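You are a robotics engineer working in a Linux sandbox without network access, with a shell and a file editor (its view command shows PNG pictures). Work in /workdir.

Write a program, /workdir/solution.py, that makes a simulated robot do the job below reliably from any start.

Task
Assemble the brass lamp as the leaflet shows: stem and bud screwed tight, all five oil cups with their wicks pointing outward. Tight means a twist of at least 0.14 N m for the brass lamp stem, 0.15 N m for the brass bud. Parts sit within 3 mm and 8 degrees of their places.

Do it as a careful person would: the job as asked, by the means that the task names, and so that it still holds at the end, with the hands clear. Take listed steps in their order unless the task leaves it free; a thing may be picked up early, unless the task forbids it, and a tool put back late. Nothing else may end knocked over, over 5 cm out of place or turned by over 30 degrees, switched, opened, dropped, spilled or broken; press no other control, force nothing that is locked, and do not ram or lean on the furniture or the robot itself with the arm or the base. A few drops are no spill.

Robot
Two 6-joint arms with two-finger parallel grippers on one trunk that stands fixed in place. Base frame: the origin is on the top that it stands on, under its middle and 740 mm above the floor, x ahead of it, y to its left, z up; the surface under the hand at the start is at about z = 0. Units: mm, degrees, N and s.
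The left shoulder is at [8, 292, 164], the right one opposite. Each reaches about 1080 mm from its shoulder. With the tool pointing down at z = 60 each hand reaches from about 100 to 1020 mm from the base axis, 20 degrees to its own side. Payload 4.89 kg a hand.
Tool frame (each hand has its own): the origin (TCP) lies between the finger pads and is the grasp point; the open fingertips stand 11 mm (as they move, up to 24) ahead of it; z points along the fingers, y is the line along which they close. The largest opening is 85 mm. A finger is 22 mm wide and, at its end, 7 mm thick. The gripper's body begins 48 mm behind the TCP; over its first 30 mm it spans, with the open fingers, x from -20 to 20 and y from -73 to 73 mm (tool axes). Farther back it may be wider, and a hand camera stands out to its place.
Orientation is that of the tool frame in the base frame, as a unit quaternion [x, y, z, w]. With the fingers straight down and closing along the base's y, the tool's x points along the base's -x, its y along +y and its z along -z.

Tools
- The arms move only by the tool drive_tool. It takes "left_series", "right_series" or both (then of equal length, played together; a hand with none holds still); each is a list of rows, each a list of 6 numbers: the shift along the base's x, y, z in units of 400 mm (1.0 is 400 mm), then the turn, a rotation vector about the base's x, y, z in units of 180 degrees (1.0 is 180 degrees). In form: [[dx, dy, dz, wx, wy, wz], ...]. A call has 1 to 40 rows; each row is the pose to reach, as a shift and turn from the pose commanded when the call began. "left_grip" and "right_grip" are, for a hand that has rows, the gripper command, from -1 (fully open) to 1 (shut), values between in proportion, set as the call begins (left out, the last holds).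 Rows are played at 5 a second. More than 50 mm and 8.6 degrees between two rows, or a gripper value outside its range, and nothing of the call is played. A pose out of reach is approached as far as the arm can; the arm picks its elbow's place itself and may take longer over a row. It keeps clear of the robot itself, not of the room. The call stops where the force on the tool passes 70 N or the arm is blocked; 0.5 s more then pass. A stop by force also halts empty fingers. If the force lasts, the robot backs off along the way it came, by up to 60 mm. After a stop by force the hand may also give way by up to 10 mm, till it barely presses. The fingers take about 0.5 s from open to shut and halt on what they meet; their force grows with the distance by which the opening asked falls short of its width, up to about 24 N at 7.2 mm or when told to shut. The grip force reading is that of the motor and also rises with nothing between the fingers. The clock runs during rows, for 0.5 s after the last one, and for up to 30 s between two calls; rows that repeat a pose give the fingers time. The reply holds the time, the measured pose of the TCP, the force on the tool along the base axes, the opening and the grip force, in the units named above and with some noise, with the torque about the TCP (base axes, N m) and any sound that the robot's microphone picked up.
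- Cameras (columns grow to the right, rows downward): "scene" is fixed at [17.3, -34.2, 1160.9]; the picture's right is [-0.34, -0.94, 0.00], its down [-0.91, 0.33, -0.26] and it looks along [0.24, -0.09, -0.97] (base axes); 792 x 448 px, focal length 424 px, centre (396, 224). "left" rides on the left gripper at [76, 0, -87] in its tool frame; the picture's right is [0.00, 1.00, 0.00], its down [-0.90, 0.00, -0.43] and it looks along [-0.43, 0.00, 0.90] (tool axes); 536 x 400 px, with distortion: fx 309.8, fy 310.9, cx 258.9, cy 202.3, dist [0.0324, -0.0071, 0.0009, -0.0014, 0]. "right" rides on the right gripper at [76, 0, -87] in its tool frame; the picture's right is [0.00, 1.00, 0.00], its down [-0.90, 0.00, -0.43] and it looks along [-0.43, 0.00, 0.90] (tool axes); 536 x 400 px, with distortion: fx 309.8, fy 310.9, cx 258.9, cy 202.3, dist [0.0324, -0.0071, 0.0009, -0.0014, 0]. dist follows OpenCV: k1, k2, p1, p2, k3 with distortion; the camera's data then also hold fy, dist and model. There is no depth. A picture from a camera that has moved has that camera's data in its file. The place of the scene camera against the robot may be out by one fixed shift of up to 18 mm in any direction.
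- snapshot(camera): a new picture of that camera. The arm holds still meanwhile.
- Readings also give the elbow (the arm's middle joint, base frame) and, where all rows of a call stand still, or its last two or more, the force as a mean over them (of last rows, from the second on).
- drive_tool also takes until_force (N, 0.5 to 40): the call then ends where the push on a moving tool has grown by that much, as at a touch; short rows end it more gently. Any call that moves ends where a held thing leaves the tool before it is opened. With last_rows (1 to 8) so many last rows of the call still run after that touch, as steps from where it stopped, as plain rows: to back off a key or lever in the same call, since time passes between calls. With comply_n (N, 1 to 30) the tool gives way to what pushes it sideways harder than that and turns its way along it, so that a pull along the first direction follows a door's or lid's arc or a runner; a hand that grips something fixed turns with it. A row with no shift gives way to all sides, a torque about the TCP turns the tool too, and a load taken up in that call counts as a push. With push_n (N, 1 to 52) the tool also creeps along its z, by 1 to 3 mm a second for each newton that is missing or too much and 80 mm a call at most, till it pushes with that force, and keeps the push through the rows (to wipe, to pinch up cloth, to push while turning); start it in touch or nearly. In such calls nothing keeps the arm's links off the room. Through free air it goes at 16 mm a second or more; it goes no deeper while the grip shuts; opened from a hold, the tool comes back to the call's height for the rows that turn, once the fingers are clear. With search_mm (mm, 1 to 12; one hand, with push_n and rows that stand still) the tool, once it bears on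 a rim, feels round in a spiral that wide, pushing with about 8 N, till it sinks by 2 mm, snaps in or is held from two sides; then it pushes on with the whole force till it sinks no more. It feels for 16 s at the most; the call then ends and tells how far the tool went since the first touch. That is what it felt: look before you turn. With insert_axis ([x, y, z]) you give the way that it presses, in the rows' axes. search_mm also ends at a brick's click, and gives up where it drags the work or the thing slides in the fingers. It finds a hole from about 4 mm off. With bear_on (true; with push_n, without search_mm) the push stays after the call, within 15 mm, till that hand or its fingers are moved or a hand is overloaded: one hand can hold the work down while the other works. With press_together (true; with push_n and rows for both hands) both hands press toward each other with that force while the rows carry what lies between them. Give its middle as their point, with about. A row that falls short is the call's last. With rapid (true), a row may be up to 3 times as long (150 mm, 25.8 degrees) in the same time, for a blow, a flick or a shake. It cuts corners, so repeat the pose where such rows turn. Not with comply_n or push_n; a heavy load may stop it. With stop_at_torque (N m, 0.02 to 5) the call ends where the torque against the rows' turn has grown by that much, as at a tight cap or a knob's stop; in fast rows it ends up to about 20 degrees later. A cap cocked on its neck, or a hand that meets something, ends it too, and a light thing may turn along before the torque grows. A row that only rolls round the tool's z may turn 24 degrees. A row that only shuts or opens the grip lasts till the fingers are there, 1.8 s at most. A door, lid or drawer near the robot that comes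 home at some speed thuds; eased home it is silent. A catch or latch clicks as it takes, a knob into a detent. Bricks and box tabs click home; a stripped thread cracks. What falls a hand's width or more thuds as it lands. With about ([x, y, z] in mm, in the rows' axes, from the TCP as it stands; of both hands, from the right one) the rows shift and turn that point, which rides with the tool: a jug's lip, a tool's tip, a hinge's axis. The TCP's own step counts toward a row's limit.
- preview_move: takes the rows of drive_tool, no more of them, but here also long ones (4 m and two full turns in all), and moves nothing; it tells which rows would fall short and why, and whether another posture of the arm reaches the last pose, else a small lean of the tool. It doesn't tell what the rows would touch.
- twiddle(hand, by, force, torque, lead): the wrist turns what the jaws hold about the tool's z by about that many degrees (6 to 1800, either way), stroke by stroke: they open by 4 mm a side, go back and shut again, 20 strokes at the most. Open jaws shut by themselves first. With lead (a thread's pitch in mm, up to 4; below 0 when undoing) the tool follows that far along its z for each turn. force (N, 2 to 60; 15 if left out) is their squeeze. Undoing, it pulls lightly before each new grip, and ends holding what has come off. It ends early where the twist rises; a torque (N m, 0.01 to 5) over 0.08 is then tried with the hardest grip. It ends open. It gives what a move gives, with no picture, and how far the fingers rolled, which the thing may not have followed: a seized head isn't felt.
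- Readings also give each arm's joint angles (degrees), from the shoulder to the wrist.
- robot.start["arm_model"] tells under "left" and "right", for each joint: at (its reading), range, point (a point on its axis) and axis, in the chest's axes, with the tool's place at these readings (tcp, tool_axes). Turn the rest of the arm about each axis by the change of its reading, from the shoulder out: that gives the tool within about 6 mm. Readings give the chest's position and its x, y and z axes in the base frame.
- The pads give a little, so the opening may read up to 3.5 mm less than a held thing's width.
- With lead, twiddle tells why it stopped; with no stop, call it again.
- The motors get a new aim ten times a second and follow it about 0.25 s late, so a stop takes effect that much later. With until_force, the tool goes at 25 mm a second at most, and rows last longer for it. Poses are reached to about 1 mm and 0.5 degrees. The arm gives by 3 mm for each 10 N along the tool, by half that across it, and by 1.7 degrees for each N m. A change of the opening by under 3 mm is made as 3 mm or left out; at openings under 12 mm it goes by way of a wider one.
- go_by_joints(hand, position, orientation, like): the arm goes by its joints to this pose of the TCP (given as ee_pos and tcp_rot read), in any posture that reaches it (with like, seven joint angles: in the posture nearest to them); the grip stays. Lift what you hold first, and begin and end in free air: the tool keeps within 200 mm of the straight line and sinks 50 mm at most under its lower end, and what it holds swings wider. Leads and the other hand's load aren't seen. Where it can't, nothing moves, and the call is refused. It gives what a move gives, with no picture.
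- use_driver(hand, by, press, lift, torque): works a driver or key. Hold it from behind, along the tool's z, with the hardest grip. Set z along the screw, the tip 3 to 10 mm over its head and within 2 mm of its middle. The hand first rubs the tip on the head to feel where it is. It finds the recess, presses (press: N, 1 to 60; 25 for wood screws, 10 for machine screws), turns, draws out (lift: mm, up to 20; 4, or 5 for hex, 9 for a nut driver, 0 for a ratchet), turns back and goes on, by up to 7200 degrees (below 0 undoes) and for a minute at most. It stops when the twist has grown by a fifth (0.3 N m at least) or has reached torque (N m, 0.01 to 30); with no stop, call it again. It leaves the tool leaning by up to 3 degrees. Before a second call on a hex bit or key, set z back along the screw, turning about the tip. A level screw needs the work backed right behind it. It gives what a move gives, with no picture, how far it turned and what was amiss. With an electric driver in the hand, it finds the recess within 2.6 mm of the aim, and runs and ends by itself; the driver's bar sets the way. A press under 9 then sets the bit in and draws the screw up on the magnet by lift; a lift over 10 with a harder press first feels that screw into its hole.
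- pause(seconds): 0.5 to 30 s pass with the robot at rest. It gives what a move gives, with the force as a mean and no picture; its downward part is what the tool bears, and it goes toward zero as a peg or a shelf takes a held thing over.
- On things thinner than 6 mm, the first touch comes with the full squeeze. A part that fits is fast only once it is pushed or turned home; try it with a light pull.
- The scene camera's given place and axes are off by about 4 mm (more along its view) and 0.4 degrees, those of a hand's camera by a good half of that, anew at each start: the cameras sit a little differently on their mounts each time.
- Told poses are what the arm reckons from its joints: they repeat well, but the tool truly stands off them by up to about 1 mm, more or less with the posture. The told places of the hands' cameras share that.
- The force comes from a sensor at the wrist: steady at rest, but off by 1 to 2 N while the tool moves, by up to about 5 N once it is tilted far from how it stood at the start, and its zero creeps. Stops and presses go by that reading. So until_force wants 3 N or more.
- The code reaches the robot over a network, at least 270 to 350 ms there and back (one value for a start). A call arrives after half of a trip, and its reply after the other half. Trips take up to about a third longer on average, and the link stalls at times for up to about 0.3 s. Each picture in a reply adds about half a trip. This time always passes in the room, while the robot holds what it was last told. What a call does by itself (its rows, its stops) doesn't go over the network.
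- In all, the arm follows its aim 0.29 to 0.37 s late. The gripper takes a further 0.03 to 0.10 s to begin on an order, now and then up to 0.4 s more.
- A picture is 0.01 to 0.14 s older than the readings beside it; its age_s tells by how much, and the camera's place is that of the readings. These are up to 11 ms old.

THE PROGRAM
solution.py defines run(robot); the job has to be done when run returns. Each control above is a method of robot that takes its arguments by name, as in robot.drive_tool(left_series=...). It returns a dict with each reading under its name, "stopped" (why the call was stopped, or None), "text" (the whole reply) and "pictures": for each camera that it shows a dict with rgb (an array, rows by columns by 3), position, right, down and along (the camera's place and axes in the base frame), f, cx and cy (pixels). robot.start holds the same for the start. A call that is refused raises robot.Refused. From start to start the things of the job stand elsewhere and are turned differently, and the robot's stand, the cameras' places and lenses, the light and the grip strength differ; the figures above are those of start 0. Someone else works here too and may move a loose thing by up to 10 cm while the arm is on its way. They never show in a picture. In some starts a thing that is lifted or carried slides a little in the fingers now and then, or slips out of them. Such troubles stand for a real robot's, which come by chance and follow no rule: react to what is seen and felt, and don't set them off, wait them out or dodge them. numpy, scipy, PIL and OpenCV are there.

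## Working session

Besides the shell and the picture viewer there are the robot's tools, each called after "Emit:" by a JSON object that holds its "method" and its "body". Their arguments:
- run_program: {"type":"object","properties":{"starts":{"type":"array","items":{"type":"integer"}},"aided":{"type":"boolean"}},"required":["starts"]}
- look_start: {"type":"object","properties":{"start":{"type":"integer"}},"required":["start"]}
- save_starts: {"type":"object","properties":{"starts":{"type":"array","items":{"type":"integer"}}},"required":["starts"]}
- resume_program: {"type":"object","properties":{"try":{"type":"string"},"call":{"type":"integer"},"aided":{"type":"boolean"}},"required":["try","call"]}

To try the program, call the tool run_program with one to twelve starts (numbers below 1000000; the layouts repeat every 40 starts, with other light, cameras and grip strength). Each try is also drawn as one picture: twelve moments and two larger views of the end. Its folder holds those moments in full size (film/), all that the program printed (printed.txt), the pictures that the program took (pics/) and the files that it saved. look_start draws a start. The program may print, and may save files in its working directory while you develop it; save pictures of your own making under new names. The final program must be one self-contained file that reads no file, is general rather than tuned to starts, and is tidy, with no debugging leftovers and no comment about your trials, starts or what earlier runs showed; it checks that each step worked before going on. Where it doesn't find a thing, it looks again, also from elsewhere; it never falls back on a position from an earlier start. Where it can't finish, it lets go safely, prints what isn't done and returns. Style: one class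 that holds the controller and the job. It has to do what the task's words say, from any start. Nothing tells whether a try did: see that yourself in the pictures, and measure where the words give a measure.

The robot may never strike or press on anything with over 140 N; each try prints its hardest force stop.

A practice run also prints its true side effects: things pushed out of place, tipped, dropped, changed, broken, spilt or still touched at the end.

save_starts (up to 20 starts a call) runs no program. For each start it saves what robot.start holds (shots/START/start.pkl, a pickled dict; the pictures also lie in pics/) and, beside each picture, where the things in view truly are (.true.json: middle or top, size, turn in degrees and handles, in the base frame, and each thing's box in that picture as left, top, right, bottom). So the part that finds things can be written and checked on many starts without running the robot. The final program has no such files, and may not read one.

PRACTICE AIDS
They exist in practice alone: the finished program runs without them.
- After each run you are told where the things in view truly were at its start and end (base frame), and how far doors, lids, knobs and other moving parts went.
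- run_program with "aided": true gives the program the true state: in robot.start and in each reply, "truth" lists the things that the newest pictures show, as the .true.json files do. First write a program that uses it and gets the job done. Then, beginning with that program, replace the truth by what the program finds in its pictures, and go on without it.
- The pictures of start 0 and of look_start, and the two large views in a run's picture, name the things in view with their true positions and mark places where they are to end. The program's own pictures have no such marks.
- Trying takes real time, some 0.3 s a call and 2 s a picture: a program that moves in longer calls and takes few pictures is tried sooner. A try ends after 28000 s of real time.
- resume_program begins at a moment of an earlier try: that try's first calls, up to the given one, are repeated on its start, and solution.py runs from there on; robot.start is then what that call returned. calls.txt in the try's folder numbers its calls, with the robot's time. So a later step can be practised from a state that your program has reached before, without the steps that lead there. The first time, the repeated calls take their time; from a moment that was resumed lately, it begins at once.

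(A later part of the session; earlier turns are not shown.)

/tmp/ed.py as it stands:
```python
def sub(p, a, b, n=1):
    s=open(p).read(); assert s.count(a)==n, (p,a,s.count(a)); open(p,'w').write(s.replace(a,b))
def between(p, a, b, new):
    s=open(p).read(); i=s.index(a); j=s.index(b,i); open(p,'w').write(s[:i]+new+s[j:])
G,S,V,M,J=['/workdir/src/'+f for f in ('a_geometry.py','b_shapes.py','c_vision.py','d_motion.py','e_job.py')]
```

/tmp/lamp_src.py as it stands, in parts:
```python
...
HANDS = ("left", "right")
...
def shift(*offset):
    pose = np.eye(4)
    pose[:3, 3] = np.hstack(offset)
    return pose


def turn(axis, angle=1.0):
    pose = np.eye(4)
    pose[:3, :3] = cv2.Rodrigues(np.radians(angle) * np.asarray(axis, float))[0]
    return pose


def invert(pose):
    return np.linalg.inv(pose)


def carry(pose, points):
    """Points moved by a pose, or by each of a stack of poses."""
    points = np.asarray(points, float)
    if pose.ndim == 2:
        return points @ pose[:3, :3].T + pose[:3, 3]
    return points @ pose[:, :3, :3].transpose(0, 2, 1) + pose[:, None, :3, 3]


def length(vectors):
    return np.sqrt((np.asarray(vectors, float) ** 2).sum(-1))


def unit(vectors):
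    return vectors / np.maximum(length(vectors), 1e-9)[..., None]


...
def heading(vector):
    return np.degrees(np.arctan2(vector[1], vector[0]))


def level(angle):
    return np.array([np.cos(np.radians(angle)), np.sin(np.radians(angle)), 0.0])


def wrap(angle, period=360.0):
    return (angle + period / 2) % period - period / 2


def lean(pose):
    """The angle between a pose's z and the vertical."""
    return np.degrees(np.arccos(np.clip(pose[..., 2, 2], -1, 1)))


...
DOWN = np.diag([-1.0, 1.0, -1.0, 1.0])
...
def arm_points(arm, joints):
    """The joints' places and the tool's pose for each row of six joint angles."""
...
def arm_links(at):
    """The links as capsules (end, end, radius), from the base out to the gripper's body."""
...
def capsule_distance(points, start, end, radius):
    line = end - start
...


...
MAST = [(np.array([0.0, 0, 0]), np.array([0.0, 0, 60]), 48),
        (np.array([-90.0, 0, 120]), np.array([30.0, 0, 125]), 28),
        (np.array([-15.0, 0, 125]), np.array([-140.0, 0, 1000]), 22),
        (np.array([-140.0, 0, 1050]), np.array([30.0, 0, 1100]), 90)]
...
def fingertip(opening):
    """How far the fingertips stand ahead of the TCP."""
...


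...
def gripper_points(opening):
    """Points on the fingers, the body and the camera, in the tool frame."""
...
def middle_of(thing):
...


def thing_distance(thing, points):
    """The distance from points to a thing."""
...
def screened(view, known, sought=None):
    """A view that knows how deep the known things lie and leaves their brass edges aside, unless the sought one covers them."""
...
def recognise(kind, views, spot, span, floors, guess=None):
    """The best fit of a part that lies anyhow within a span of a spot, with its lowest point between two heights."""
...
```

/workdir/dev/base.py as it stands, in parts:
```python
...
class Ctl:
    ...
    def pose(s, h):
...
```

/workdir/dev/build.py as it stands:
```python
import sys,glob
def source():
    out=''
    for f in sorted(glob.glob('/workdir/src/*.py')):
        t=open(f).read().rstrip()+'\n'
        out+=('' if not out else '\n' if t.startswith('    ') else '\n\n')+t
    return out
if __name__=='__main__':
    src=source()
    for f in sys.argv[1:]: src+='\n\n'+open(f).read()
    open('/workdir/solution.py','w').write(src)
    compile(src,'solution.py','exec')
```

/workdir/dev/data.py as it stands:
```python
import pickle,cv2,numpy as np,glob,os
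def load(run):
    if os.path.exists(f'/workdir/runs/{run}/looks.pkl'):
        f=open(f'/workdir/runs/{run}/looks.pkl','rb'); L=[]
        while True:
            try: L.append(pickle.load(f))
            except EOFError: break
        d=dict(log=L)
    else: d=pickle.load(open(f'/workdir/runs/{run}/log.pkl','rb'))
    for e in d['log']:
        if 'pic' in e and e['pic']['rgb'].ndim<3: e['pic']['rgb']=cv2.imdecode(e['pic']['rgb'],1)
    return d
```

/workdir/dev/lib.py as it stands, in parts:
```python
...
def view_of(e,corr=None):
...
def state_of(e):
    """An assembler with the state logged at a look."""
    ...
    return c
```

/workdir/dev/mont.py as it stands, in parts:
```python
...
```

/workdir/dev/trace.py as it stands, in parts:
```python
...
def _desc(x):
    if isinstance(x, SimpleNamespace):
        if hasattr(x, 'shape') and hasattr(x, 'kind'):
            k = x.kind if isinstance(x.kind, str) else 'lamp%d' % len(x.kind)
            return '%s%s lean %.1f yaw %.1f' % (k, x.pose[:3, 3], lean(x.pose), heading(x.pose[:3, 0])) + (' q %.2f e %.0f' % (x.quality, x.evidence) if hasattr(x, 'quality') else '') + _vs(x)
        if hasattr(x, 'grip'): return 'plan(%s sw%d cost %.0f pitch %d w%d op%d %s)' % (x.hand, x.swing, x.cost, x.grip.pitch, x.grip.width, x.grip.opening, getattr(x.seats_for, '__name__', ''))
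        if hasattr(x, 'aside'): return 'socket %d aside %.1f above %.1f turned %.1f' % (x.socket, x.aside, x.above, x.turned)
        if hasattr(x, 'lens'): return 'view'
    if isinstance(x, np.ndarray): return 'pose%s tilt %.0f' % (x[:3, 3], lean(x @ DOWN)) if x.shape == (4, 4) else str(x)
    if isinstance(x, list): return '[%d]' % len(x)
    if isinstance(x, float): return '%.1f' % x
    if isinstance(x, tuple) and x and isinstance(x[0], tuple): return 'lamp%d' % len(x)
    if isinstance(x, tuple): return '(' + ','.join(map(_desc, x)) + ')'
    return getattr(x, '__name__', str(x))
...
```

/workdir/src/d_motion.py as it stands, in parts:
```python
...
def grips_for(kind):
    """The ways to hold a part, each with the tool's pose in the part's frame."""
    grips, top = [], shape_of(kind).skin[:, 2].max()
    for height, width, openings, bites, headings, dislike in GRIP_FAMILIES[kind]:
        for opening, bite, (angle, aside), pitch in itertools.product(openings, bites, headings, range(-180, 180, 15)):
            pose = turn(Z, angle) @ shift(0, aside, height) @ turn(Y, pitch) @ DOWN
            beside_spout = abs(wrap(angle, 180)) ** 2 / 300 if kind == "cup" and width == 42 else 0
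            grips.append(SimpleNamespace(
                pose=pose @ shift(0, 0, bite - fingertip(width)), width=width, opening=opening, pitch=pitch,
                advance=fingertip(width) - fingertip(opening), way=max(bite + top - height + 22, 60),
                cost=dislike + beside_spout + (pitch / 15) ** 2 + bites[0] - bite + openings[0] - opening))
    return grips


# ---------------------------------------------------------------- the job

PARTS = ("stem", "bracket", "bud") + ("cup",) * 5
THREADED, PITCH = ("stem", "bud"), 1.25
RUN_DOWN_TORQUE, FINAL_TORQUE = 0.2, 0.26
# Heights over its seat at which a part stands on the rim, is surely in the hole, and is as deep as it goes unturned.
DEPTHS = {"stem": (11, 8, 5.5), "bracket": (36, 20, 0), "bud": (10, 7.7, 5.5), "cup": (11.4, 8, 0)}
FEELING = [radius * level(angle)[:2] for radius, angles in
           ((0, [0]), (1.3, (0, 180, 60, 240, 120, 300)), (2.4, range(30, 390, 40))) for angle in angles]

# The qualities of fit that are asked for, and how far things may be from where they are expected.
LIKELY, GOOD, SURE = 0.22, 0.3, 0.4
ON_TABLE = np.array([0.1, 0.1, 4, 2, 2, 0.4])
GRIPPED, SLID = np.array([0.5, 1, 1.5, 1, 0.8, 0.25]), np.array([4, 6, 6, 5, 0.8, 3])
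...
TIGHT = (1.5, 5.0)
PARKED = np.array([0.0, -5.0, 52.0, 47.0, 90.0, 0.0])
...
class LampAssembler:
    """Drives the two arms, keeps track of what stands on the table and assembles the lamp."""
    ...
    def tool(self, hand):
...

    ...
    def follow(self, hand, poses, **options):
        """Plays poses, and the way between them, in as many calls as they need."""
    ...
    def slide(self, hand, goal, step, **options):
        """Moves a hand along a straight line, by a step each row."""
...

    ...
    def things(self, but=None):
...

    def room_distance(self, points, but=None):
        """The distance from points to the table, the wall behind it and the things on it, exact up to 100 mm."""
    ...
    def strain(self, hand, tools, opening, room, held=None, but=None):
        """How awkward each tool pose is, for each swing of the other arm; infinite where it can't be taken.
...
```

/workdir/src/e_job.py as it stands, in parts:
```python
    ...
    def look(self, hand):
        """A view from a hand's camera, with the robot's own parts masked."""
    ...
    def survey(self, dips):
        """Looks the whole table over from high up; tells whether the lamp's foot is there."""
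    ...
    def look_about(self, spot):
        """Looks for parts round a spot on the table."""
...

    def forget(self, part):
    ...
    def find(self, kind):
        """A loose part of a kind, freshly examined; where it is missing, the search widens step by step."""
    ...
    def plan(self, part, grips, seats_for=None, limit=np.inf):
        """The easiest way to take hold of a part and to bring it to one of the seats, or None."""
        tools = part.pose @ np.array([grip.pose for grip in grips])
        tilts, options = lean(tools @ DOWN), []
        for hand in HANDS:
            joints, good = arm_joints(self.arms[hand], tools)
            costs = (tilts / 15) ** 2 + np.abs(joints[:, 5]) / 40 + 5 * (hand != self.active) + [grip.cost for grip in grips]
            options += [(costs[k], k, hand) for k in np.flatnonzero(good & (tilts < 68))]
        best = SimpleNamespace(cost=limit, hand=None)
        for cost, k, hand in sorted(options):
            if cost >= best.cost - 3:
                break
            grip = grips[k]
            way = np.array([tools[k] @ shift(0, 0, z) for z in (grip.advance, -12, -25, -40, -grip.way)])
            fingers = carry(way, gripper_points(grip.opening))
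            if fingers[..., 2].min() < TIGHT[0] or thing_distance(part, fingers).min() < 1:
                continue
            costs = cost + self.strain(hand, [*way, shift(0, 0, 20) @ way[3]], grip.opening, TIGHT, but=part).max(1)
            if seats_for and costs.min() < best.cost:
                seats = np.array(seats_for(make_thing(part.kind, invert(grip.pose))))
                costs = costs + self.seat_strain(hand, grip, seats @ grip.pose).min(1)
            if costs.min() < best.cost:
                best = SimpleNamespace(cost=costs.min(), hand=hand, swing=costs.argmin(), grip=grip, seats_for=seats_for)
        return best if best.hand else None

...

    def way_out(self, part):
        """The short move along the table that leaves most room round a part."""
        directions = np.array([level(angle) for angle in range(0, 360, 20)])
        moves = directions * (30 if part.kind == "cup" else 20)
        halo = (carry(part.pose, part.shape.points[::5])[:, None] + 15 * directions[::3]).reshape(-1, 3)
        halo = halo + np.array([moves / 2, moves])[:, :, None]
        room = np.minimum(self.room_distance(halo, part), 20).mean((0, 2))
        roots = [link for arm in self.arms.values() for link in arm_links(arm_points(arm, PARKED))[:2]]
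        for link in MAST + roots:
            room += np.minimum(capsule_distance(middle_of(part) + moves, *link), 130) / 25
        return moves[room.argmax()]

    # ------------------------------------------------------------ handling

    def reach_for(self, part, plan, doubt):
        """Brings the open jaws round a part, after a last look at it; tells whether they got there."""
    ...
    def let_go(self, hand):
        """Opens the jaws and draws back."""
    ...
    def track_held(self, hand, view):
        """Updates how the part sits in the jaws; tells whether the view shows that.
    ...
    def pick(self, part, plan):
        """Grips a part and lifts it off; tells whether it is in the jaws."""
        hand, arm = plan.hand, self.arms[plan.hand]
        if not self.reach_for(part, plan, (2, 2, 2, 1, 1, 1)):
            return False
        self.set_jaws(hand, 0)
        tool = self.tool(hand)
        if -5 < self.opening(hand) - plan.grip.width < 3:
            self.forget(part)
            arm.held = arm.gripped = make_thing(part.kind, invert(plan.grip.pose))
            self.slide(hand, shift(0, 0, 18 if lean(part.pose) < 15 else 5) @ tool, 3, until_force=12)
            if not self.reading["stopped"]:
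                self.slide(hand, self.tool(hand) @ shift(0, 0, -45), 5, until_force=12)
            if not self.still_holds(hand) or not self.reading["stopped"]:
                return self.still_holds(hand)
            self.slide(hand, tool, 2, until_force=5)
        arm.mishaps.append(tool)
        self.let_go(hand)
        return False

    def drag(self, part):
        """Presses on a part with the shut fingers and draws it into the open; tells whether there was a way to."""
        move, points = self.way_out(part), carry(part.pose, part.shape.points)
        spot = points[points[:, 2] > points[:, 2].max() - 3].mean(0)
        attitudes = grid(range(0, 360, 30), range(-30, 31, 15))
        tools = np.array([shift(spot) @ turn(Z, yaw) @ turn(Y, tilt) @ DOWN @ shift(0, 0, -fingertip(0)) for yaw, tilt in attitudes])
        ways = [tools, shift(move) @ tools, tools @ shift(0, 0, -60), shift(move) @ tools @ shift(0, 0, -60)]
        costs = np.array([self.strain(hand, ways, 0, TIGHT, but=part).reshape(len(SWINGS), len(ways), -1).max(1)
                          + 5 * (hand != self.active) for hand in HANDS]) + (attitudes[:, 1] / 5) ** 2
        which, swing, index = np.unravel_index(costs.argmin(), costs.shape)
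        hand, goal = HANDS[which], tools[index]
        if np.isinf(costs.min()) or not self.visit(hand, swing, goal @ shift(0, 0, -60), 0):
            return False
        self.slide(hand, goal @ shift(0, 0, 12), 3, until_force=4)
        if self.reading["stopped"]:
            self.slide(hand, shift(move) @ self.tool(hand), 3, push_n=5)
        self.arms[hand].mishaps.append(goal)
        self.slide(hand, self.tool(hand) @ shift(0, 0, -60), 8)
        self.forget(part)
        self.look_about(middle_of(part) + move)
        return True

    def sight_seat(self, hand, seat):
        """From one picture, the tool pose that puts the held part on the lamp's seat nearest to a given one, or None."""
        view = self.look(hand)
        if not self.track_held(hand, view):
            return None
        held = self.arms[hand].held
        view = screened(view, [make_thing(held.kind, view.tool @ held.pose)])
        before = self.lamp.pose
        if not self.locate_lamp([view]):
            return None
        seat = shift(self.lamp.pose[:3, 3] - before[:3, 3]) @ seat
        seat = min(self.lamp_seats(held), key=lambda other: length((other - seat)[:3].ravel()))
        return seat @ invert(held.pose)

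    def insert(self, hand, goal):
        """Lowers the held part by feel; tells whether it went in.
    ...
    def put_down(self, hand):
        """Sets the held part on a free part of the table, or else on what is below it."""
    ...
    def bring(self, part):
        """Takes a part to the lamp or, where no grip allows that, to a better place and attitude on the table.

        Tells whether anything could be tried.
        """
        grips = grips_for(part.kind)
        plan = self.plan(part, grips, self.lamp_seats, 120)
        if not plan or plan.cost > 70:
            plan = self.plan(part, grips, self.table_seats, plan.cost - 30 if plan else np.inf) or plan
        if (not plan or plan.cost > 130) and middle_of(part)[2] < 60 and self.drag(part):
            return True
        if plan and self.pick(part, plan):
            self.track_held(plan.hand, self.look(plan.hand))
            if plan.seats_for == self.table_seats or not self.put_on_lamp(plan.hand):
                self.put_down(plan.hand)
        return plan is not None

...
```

View /tmp/m.png

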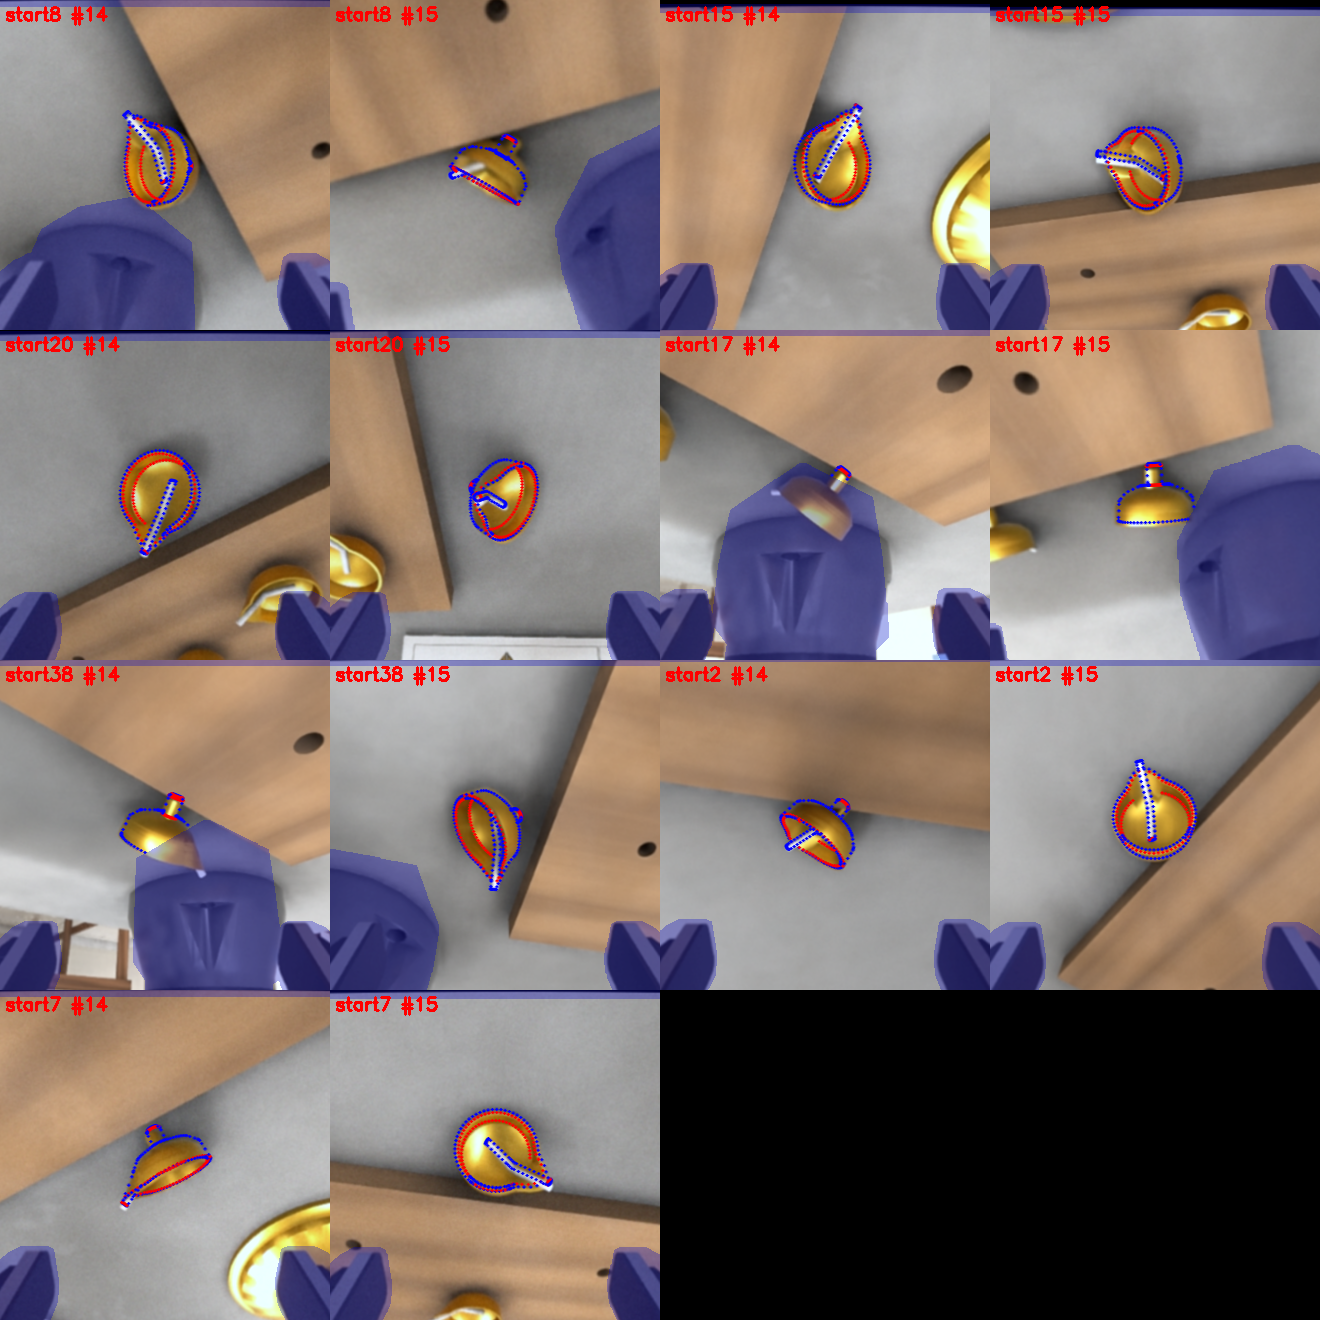

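```bash
cd /workdir && cat > dev/hard.py <<'EOF'
exec(open('/workdir/dev/lib.py').read())
def hard_states():
    """States just after each examination of a tipped cup."""
    out=[]
    for run in sorted(glob.glob('/workdir/runs/02[01]_*')):
        run=os.path.basename(run); L=load(run)['log']; seen=[]
        for k,e in enumerate(L):
            if e['tag']=='reach_for' or (k and L[k-1]['tag']=='look_round' and e['tag']=='look_round'):
                p=e['loose'][0] if e['loose'] else None
                if p and p[0]=='cup' and lean(p[1])>20 and p[1][2,3]<30 and (e['tag']=='reach_for' or run=='020_start8') and all(length(p[1][:3,3]-q)>12 for q in seen):
                    seen.append(p[1][:3,3]); out.append((run,k,{a:b for a,b in e.items() if a!='pic'}))
    return out
if not os.path.exists('/tmp/hard.pkl'): pickle.dump(hard_states(),open('/tmp/hard.pkl','wb'))
HARD=pickle.load(open('/tmp/hard.pkl','rb'))
def plan_str(p,pl): return pl and '%s sw%d c%.0f w%d p%d t%.0f'%(pl.hand,pl.swing,pl.cost,pl.grip.width,pl.grip.pitch,lean(p.pose@pl.grip.pose@DOWN))
if __name__=='__main__':
  for run,k,e in HARD:
    c=state_of(e); p=c.loose[0]; t0=time.time()
    b=min(thing_distance(b,carry(p.pose,p.shape.points)).min() for b in c.scenery)
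    print(run,k,np.round(middle_of(p)),'axis %.0f spout z %.1f board %.0f'%(heading(p.pose[:3,2]),p.pose[2,0],b),'|',plan_str(p,c.plan(p,grips_for('cup'),c.lamp_seats)),'|',plan_str(p,c.plan(p,grips_for('cup'),c.table_seats)),'%.0fs'%(time.time()-t0),flush=True)
EOF
python3 dev/hard.py
```

```text
020_start15 74 [ 402. -449.   13.] axis -127 spout z -0.7 board 3 | right sw0 c31 w42 p-30 t20 | right sw0 c35 w42 p30 t20 1s
020_start15 90 [ 295. -158.   14.] axis 171 spout z -0.7 board 17 | right sw0 c38 w42 p0 t47 | right sw0 c38 w42 p0 t47 1s
020_start22 75 [ 177. -477.   13.] axis -179 spout z -0.7 board 6 | None | right sw0 c93 w42 p90 t43 1s
020_start22 79 [373. -33.  13.] axis -142 spout z 0.4 board 93 | left sw0 c25 w42 p-45 t8 | left sw0 c33 w42 p-45 t19 0s
020_start22 98 [373. -27.  13.] axis 55 spout z -0.7 board 80 | right sw0 c11 w42 p-15 t32 | right sw0 c11 w42 p-15 t32 0s
020_start24 53 [ 364. -225.   13.] axis 78 spout z -0.7 board 8 | right sw0 c12 w42 p-30 t17 | right sw0 c17 w42 p-30 t18 0s
020_start24 61 [ 198. -223.   14.] axis 94 spout z -0.4 board 11 | right sw0 c25 w42 p-15 t33 | right sw0 c25 w42 p-15 t33 0s
020_start24 97 [ 500. -444.   13.] axis 8 spout z -0.7 board 11 | right sw0 c12 w42 p-15 t32 | right sw0 c15 w42 p-15 t32 0s
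020_start28 70 [ 160. -516.   14.] axis -173 spout z -0.7 board 20 | None | right sw0 c71 w42 p75 t36 1s
020_start28 77 [ 166. -134.   13.] axis -108 spout z -0.7 board 134 | left sw1 c38 w42 p-30 t17 | right sw0 c21 w42 p45 t3 1s
020_start28 85 [ 304. -563.   14.] axis -93 spout z 0.4 board 14 | right sw0 c25 w42 p-30 t19 | right sw0 c23 w42 p-15 t33 0s
020_start8 14 [ 165. -333.   12.] axis 112 spout z -0.7 board 3 | None | None 1s
020_start8 74 [ 151. -308.   14.] axis 112 spout z -0.7 board 17 | right sw0 c42 w42 p0 t47 | right sw0 c42 w42 p0 t47 1s
020_start8 84 [ 331. -468.   11.] axis -148 spout z -0.6 board 0 | None | None 1s
020_start8 114 [ 163. -328.   24.] axis 110 spout z -0.9 board 6 | right sw0 c55 w42 p-15 t50 | right sw0 c55 w42 p-15 t50 2s
020_start8 130 [ 162. -344.   10.] axis 84 spout z -0.7 board 3 | None | None 1s
020_start8 132 [ 148. -319.   13.] axis 86 spout z -0.7 board 17 | left sw1 c70 w42 p30 t22 | right sw0 c70 w42 p15 t34 1s
020_start8 134 [ 144. -304.   28.] axis 109 spout z -0.8 board 25 | right sw0 c44 w42 p-30 t47 | right sw0 c45 w42 p-30 t47 1s
020_start8 148 [ 150. -344.   26.] axis 86 spout z -1.0 board 14 | right sw0 c107 w42 p-30 t56 | right sw0 c107 w42 p-30 t56 2s
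020_start8 157 [ 148. -357.   11.] axis 92 spout z -0.7 board 17 | None | None 1s
020_start8 164 [ 144. -331.   12.] axis 67 spout z -0.7 board 20 | right sw0 c44 w42 p0 t48 | right sw0 c44 w42 p0 t48 1s
020_start8 176 [ 140. -354.   13.] axis 40 spout z -0.7 board 22 | left sw0 c102 w42 p15 t34 | right sw0 c104 w42 p15 t34 2s
020_start9 46 [ 263. -164.   13.] axis 90 spout z -0.6 board 17 | None | right sw0 c22 w42 p-45 t13 2s
021_start15 16 [ 304. -175.   13.] axis 153 spout z -0.7 board 0 | left sw0 c45 w42 p45 t23 | left sw0 c45 w42 p45 t23 3s
021_start15 19 [ 402. -449.   14.] axis -127 spout z -0.7 board 3 | right sw0 c30 w42 p30 t20 | right sw0 c30 w42 p30 t20 1s
021_start17 16 [ 162. -355.   13.] axis 165 spout z -0.4 board 17 | None | None 1s
021_start17 19 [ 164. -256.   13.] axis 179 spout z -0.7 board 14 | right sw0 c46 w42 p45 t20 | right sw0 c46 w42 p45 t20 2s
021_start17 22 [ 323. -152.   13.] axis 97 spout z -0.6 board 17 | right sw0 c15 w42 p-30 t18 | right sw0 c15 w42 p-30 t18 0s
021_start2 16 [ 299. -451.   13.] axis -136 spout z -0.7 board 3 | right sw0 c52 w42 p45 t24 | right sw0 c52 w42 p45 t24 1s
021_start20 16 [373. -91.  13.] axis 96 spout z 0.6 board 22 | left sw0 c15 w42 p30 t18 | left sw0 c15 w42 p30 t18 0s
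021_start7 16 [ 326. -170.   14.] axis 97 spout z 0.4 board 11 | left sw0 c24 w42 p45 t8 | left sw0 c24 w42 p45 t8 0s
021_start8 16 [ 165. -334.   14.] axis 112 spout z -0.7 board 3 | left sw1 c158 w42 p30 t24 | left sw1 c158 w42 p30 t24 2s
021_start8 19 [ 331. -468.   13.] axis -149 spout z -0.6 board 0 | right sw0 c29 w42 p30 t22 | right sw0 c29 w42 p30 t22 0s
```

```bash
cd /workdir && cat > /tmp/e31.py <<'EOF'
exec(open('/tmp/ed.py').read())
between(J,'    def way_out(self, part):','    # ------------------------------------------------------------ handling','''    def ways_out(self, part):
        """The short moves along the table that a part is free to make, each with how cramped it leaves the part."""
        directions = np.array([level(angle) for angle in range(0, 360, 15)])
        moves = directions * (45 if part.kind == "cup" else 30)
        points = carry(part.pose, part.shape.points[::3]) + 4 * Z
        free = self.room_distance(points + np.linspace(moves / 3, moves, 3)[:, :, None], part).min((0, 2)) > 0.5
        halo = (points[::2, None] + 20 * directions[::4]).reshape(-1, 3)
        costs = -12 * np.minimum(self.room_distance(halo + moves[:, None], part), 15).mean(1)
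        for link in MAST + [link for arm in self.arms.values() for link in arm_links(arm_points(arm, PARKED))[:2]]:
            costs -= np.minimum(capsule_distance(middle_of(part) + moves, *link), 130)
        return [(moves[k], costs[k] - costs.min()) for k in np.argsort(costs) if free[k]]

''')
between(J,'    def drag(self, part):','    def sight_seat(','''    def push(self, part):
        """Pushes a part into the open with the shut fingers; tells whether there was a way to."""
        best = SimpleNamespace(cost=np.inf, grip=None)
        for move, cost in self.ways_out(part)[:8]:
            best = self.plan(part, pushes_for(part, move, cost), None, best.cost) or best
        if best.grip and self.reach_for(part, best, ON_THE_SPOT):
            self.arms[best.hand].mishaps.append(self.tool(best.hand))
            self.slide(best.hand, shift(best.grip.move) @ self.tool(best.hand), 3, until_force=6)
            self.slide(best.hand, shift(-4 * unit(best.grip.move)) @ self.tool(best.hand), 3)
            self.let_go(best.hand)
            self.forget(part)
            self.look_about(middle_of(part) + best.grip.move)
        return best.grip is not None

''')
sub(J,'and self.drag(part)','and self.push(part)')
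sub(J,'self.reach_for(part, plan, (2, 2, 2, 1, 1, 1))','self.reach_for(part, plan, ON_THE_SPOT)')
sub(M,'ON_TABLE = np.array([0.1, 0.1, 4, 2, 2, 0.4])','ON_TABLE, ON_THE_SPOT = np.array([0.1, 0.1, 4, 2, 2, 0.4]), np.array([2, 2, 2, 1, 1, 1])')
sub(J,'''            way = np.array([tools[k] @ shift(0, 0, z) for z in (grip.advance, -12, -25, -40, -grip.way)])
            fingers = carry(way, gripper_points(grip.opening))
            if fingers[..., 2].min() < TIGHT[0] or thing_distance(part, fingers).min() < 1:
                continue
            costs = cost + self.strain(hand, [*way, shift(0, 0, 20) @ way[3]], grip.opening, TIGHT, but=part).max(1)
''','''            way = np.array([tools[k] @ shift(0, 0, z) for z in (grip.advance, -12, -25, -40, -grip.way)])
            fingers = carry(way, gripper_points(grip.opening))
            if fingers[..., 2].min() < TIGHT[0] or thing_distance(part, fingers).min() < (1 if grip.opening else 3):
                continue
            onward = [shift(0, 0, 20) @ way[3]] if grip.opening else [shift(grip.move * share) @ way[0] for share in (0.3, 0.6, 1)]
            costs = cost + self.strain(hand, [*way, *onward], grip.opening, TIGHT, but=part).max(1)
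''')
sub(M,'''    return grips


# ---------------------------------------------------------------- the job''','''    return grips


def pushes_for(part, move, cost):
    """The ways to set the shut fingers behind a part that is to make a move, in the form of grips."""
    points, pushes = carry(part.pose, part.shape.points), []
    behind = middle_of(part) * (1, 1, 0) + unit(move) * ((points - middle_of(part)) @ unit(move)).min()
    for gap, height, yaw, tilt in itertools.product((8, 13, 18, 26), (5, 14, 25), range(0, 360, 30), range(-30, 31, 15)):
        tip = shift(behind - gap * unit(move) + (points[:, 2].min() + height) * Z) @ turn(Z, heading(move) + yaw)
        pushes.append(SimpleNamespace(
            pose=invert(part.pose) @ tip @ turn(Y, tilt) @ DOWN @ shift(0, 0, -fingertip(0)), opening=0, advance=0, way=60,
            move=move + (gap - 10) * unit(move), cost=cost + gap / 2 + height + abs(wrap(yaw - 90, 180)) / 15))
    return pushes


# ---------------------------------------------------------------- the job''')
sub('/workdir/dev/trace.py',"'drag'","'push'")
sub('/workdir/dev/trace.py',"""        if hasattr(x, 'grip'): return""","""        if hasattr(x, 'grip') and hasattr(x.grip, 'move'): return 'push(%s sw%d cost %.0f move %s)' % (x.hand, x.swing, x.cost, x.grip.move)
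        if hasattr(x, 'grip'): return""")
EOF
python3 /tmp/e31.py && cat > /tmp/t21.py <<'EOF'
__name__='x'; exec(open('/workdir/dev/hard.py').read())
S=[(r,k,e) for r,k,e in HARD if (r,k) in (('021_start8',16),('021_start17',16),('021_start15',16),('020_start22',75),('020_start28',70),('020_start8',176))]
for run in ('021_start20','021_start38'):
    L=load(run)['log']; S.append((run,16,L[16]))
pickle.dump([(r,k,{a:b for a,b in e.items() if a!='pic'}) for r,k,e in S],open('/tmp/hard2.pkl','wb'))
ims=[]
for run,k,e in S:
    c=state_of(e); p=c.loose[0]; t0=time.time()
    print(run,np.round(middle_of(p)),'axis %.0f'%heading(p.pose[:3,2]),plan_str(p,c.plan(p,grips_for('cup'),c.table_seats)),[(int(heading(m)),int(q)) for m,q in c.ways_out(p)[:8]])
    best=SimpleNamespace(cost=np.inf,grip=None)
    for move,cost in c.ways_out(p)[:8]:
        best=c.plan(p,pushes_for(p,move,cost),None,best.cost) or best
    im=np.full((400,400,3),255,np.uint8); o=middle_of(p)
    px=lambda P:np.round((np.atleast_2d(P)[:,:2]-o[:2])*(1.6,-1.6)+200).astype(int)
    for t in c.things():
        for q in px(carry(t.pose,t.shape.points)): cv2.circle(im,tuple(q),1,(0,120,200) if t.kind!='board' else (150,200,220),-1)
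    cv2.circle(im,tuple(px([60,-420,0])[0]),int(74*1.6),(0,0,0),1)
    if best.grip:
        T=p.pose@best.grip.pose; tip=carry(T,[0,0,24])
        print('    ',best.hand,best.swing,'cost %.0f'%best.cost,'tip',np.round(tip),'tilt %.0f'%lean(T@DOWN),'dir %.0f'%heading(best.grip.move),'%.0fs'%(time.time()-t0))
        G=carry(T,gripper_points(0))
        for q,g in zip(px(G),G): cv2.circle(im,tuple(q),1,(255,0,0) if g[2]<40 else (200,200,200),-1)
        cv2.arrowedLine(im,tuple(px(tip)[0]),tuple(px(tip+best.grip.move)[0]),(0,0,255),1)
    cv2.putText(im,run,(5,20),0,0.6,(0,0,255),1); ims.append(im)
cv2.imwrite('/tmp/m.png',np.vstack([np.hstack(ims[i:i+4]) for i in range(0,len(ims),4)]))
EOF
python3 /tmp/t21.py
```

```text
Traceback (most recent call last):
  File "/tmp/t21.py", line 4, in <module>
    L=load(run)['log']; S.append((run,16,L[16]))
                                         ~^^^^
IndexError: list index out of range
```

```bash
cd /workdir && python3 dev/brief.py 021_start20 | head -20; python3 dev/brief.py 021_start38 | head; cat > /tmp/fix.py <<'EOF'
s=open('/tmp/t21.py').read()
s=s.replace("L=load(run)['log']; S.append((run,16,L[16]))","""L=load(run)['log']; e=L[15]; c=state_of(e); p=c.loose[0]
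    V=[screened(view_of(x,x['corr']),c.things(p),p) for x in L[14:16]]
    seen=recognise('cup',V,middle_of(p),14,(-2,10),p); e['loose'][0]=('cup',seen.pose); S.append((run,15,e))""")
open('/tmp/t21.py','w').write(s)
EOF
python3 /tmp/fix.py; python3 /tmp/t21.py
```

```text
64 calibrate = None
86 calibrate = None
124 examine = cup[374. -103.6 1.8] L47.7 Y-128.7 <truth [371.0, -95.0, 15.0] tilt 47>
124 plan: plan(left sw0 cost 32 pitch 30 w5 op16 table_seats)
141 pick = False
160 examine = cup[181.7 -351.4 1.6] L47.5 Y-77.7 <truth [177.0, -363.0, 9.0] tilt 47>
160 plan: None
160 > drag cup[181.7 -351.4 1.6] L47.5 Y-77.7 <truth [177.0, -363.0, 9.0] tilt 47>
174 play (left, [11]) = False | [166.5, -329.2, 47.2] F [-1.3, -0.3, -0.5] op 0.0  touch 59.8
177 > look_about [159.8 -335.8 13. ]
209 look_about = None
209 drag = True
209 choose_seat: None
64 calibrate = None
87 calibrate = None
141 examine = cup[170.1 -285.3 1.2] L47.0 Y-57.8 <truth [162.0, -290.0, 14.0] tilt 47>
141 plan: plan(left sw1 cost 143 pitch -30 w5 op16 table_seats)
147 play (left, [16]) = False | [129.5, -277.6, 95.0] F [-0.7, -0.4, -0.5] op 15.7
147 travel (left, pose[127.3 -277. 96.5] tilt 17, 16) = False | [129.5, -277.6, 95.0] F [-0.7, -0.4, -0.5] op 15.7
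147 reach_for = False
147 pick = False
147 choose_seat: None
020_start22 [ 177. -477.   13.] axis -179 right sw0 c93 w42 p90 t43 [(-90, 0), (-105, 3), (-120, 17), (-135, 39), (-150, 61), (90, 78), (105, 81), (-165, 82)]
     right 0 cost 59 tip [ 186. -446.   24.] tilt 30 dir -105 4s
020_start28 [ 160. -516.   14.] axis -173 right sw0 c71 w42 p75 t36 [(-59, 0), (-75, 0), (-90, 8), (-105, 23), (-120, 42), (-135, 63), (-150, 85), (-165, 108)]
     right 0 cost 65 tip [ 168. -486.   14.] tilt 30 dir -105 5s
020_start8 [ 140. -354.   13.] axis 40 right sw0 c104 w42 p15 t34 [(75, 0), (90, 5), (105, 19), (119, 37), (135, 58), (150, 79), (-75, 95), (165, 101)]
     left 0 cost 169 tip [ 159. -386.   13.] tilt 30 dir 120 12s
021_start15 [ 304. -175.   13.] axis 153 left sw0 c45 w42 p45 t23 [(45, 0), (135, 0), (59, 0), (119, 1), (29, 2), (150, 2), (75, 2), (105, 3)]
     left 0 cost 36 tip [ 277. -191.   25.] tilt 0 dir 30 9s
021_start17 [ 162. -355.   13.] axis 165 None [(90, 0), (75, 3), (105, 6), (119, 22), (135, 41), (150, 63), (-75, 77), (-90, 80)]
     left 0 cost 79 tip [ 169. -385.   13.] tilt 30 dir 105 8s
021_start8 [ 165. -334.   14.] axis 112 left sw1 c158 w42 p30 t24 [(90, 0), (105, 2), (119, 14), (135, 34), (150, 57), (165, 79), (180, 99), (-90, 111)]
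     left 0 cost 62 tip [ 172. -360.   25.] tilt 30 dir 105 6s
021_start20 [373. -91.  13.] axis 96 left sw0 c15 w42 p30 t18 [(14, 0), (29, 0), (45, 0), (59, 0), (90, 0), (75, 0), (105, 0), (119, 0)]
     left 0 cost 20 tip [ 329. -103.    5.] tilt 0 dir 15 1s
021_start38 [ 158. -287.   13.] axis -173 left sw1 c74 w42 p75 t29 [(105, 0), (90, 0), (119, 8), (75, 19), (135, 23), (150, 45), (165, 68), (180, 90)]
     left 0 cost 37 tip [ 158. -330.   13.] tilt 30 dir 90 3s
```

View /tmp/m.png

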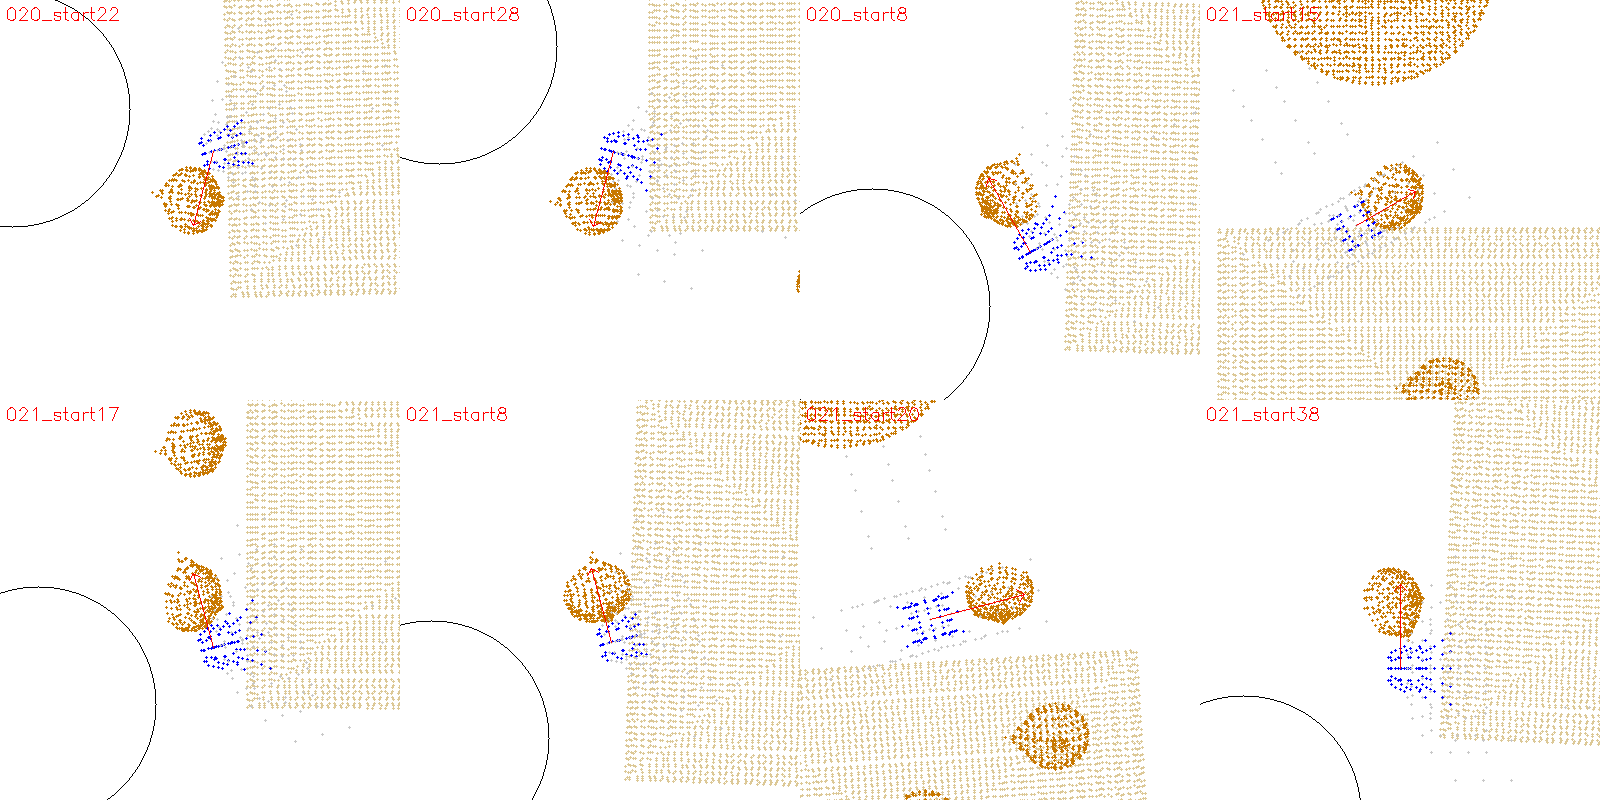

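```bash
cd /workdir && cat > /tmp/e32.py <<'EOF'
exec(open('/tmp/ed.py').read())
between(J,'''        if seen.quality < LIKELY:
            return False
        goal = seen.pose @ grip.pose''','    def note_released','''        goal = (seen if seen.quality > LIKELY else part).pose @ grip.pose
        if seen.quality > LIKELY:
            if self.follow(hand, [goal @ shift(0, 0, -grip.way)] * 2) and self.slide(hand, goal, 4, until_force=6):
                return True
            self.slide(hand, goal @ shift(0, 0, -grip.way), 10)
        self.arms[hand].mishaps.append(goal)
        return False

''')
EOF
python3 /tmp/e32.py && cat > dev/w1.py <<'EOF'
def _assemble(self):
    for hand in HANDS:
        self.slide(hand, shift(0, 0, max(400 - self.tool(hand)[2, 3], 0)) @ self.tool(hand), 45)
    self.survey((72, 60))
    part = min([p for p in self.loose if p.kind == 'cup' and lean(p.pose) > 20], key=lambda p: length(middle_of(p) - (60, -420, 0)))
    self.forget(part); self.loose.insert(0, part)
    for k in range(4):
        part = self.find('cup')
        spot = middle_of(part)
        plan = self.plan(part, grips_for('cup'), self.table_seats)
        if (k == 0 or not plan or plan.cost > 90) and self.push(part):
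            self.loose.sort(key=lambda p: length(middle_of(p) - spot))
        elif plan and self.pick(part, plan):
            self.track_held(plan.hand, self.look(plan.hand))
            self.put_down(plan.hand)
            break
LampAssembler.assemble = _assemble
EOF
python3 dev/build.py dev/trace.py dev/w1.py
```

```text
(no output)
```

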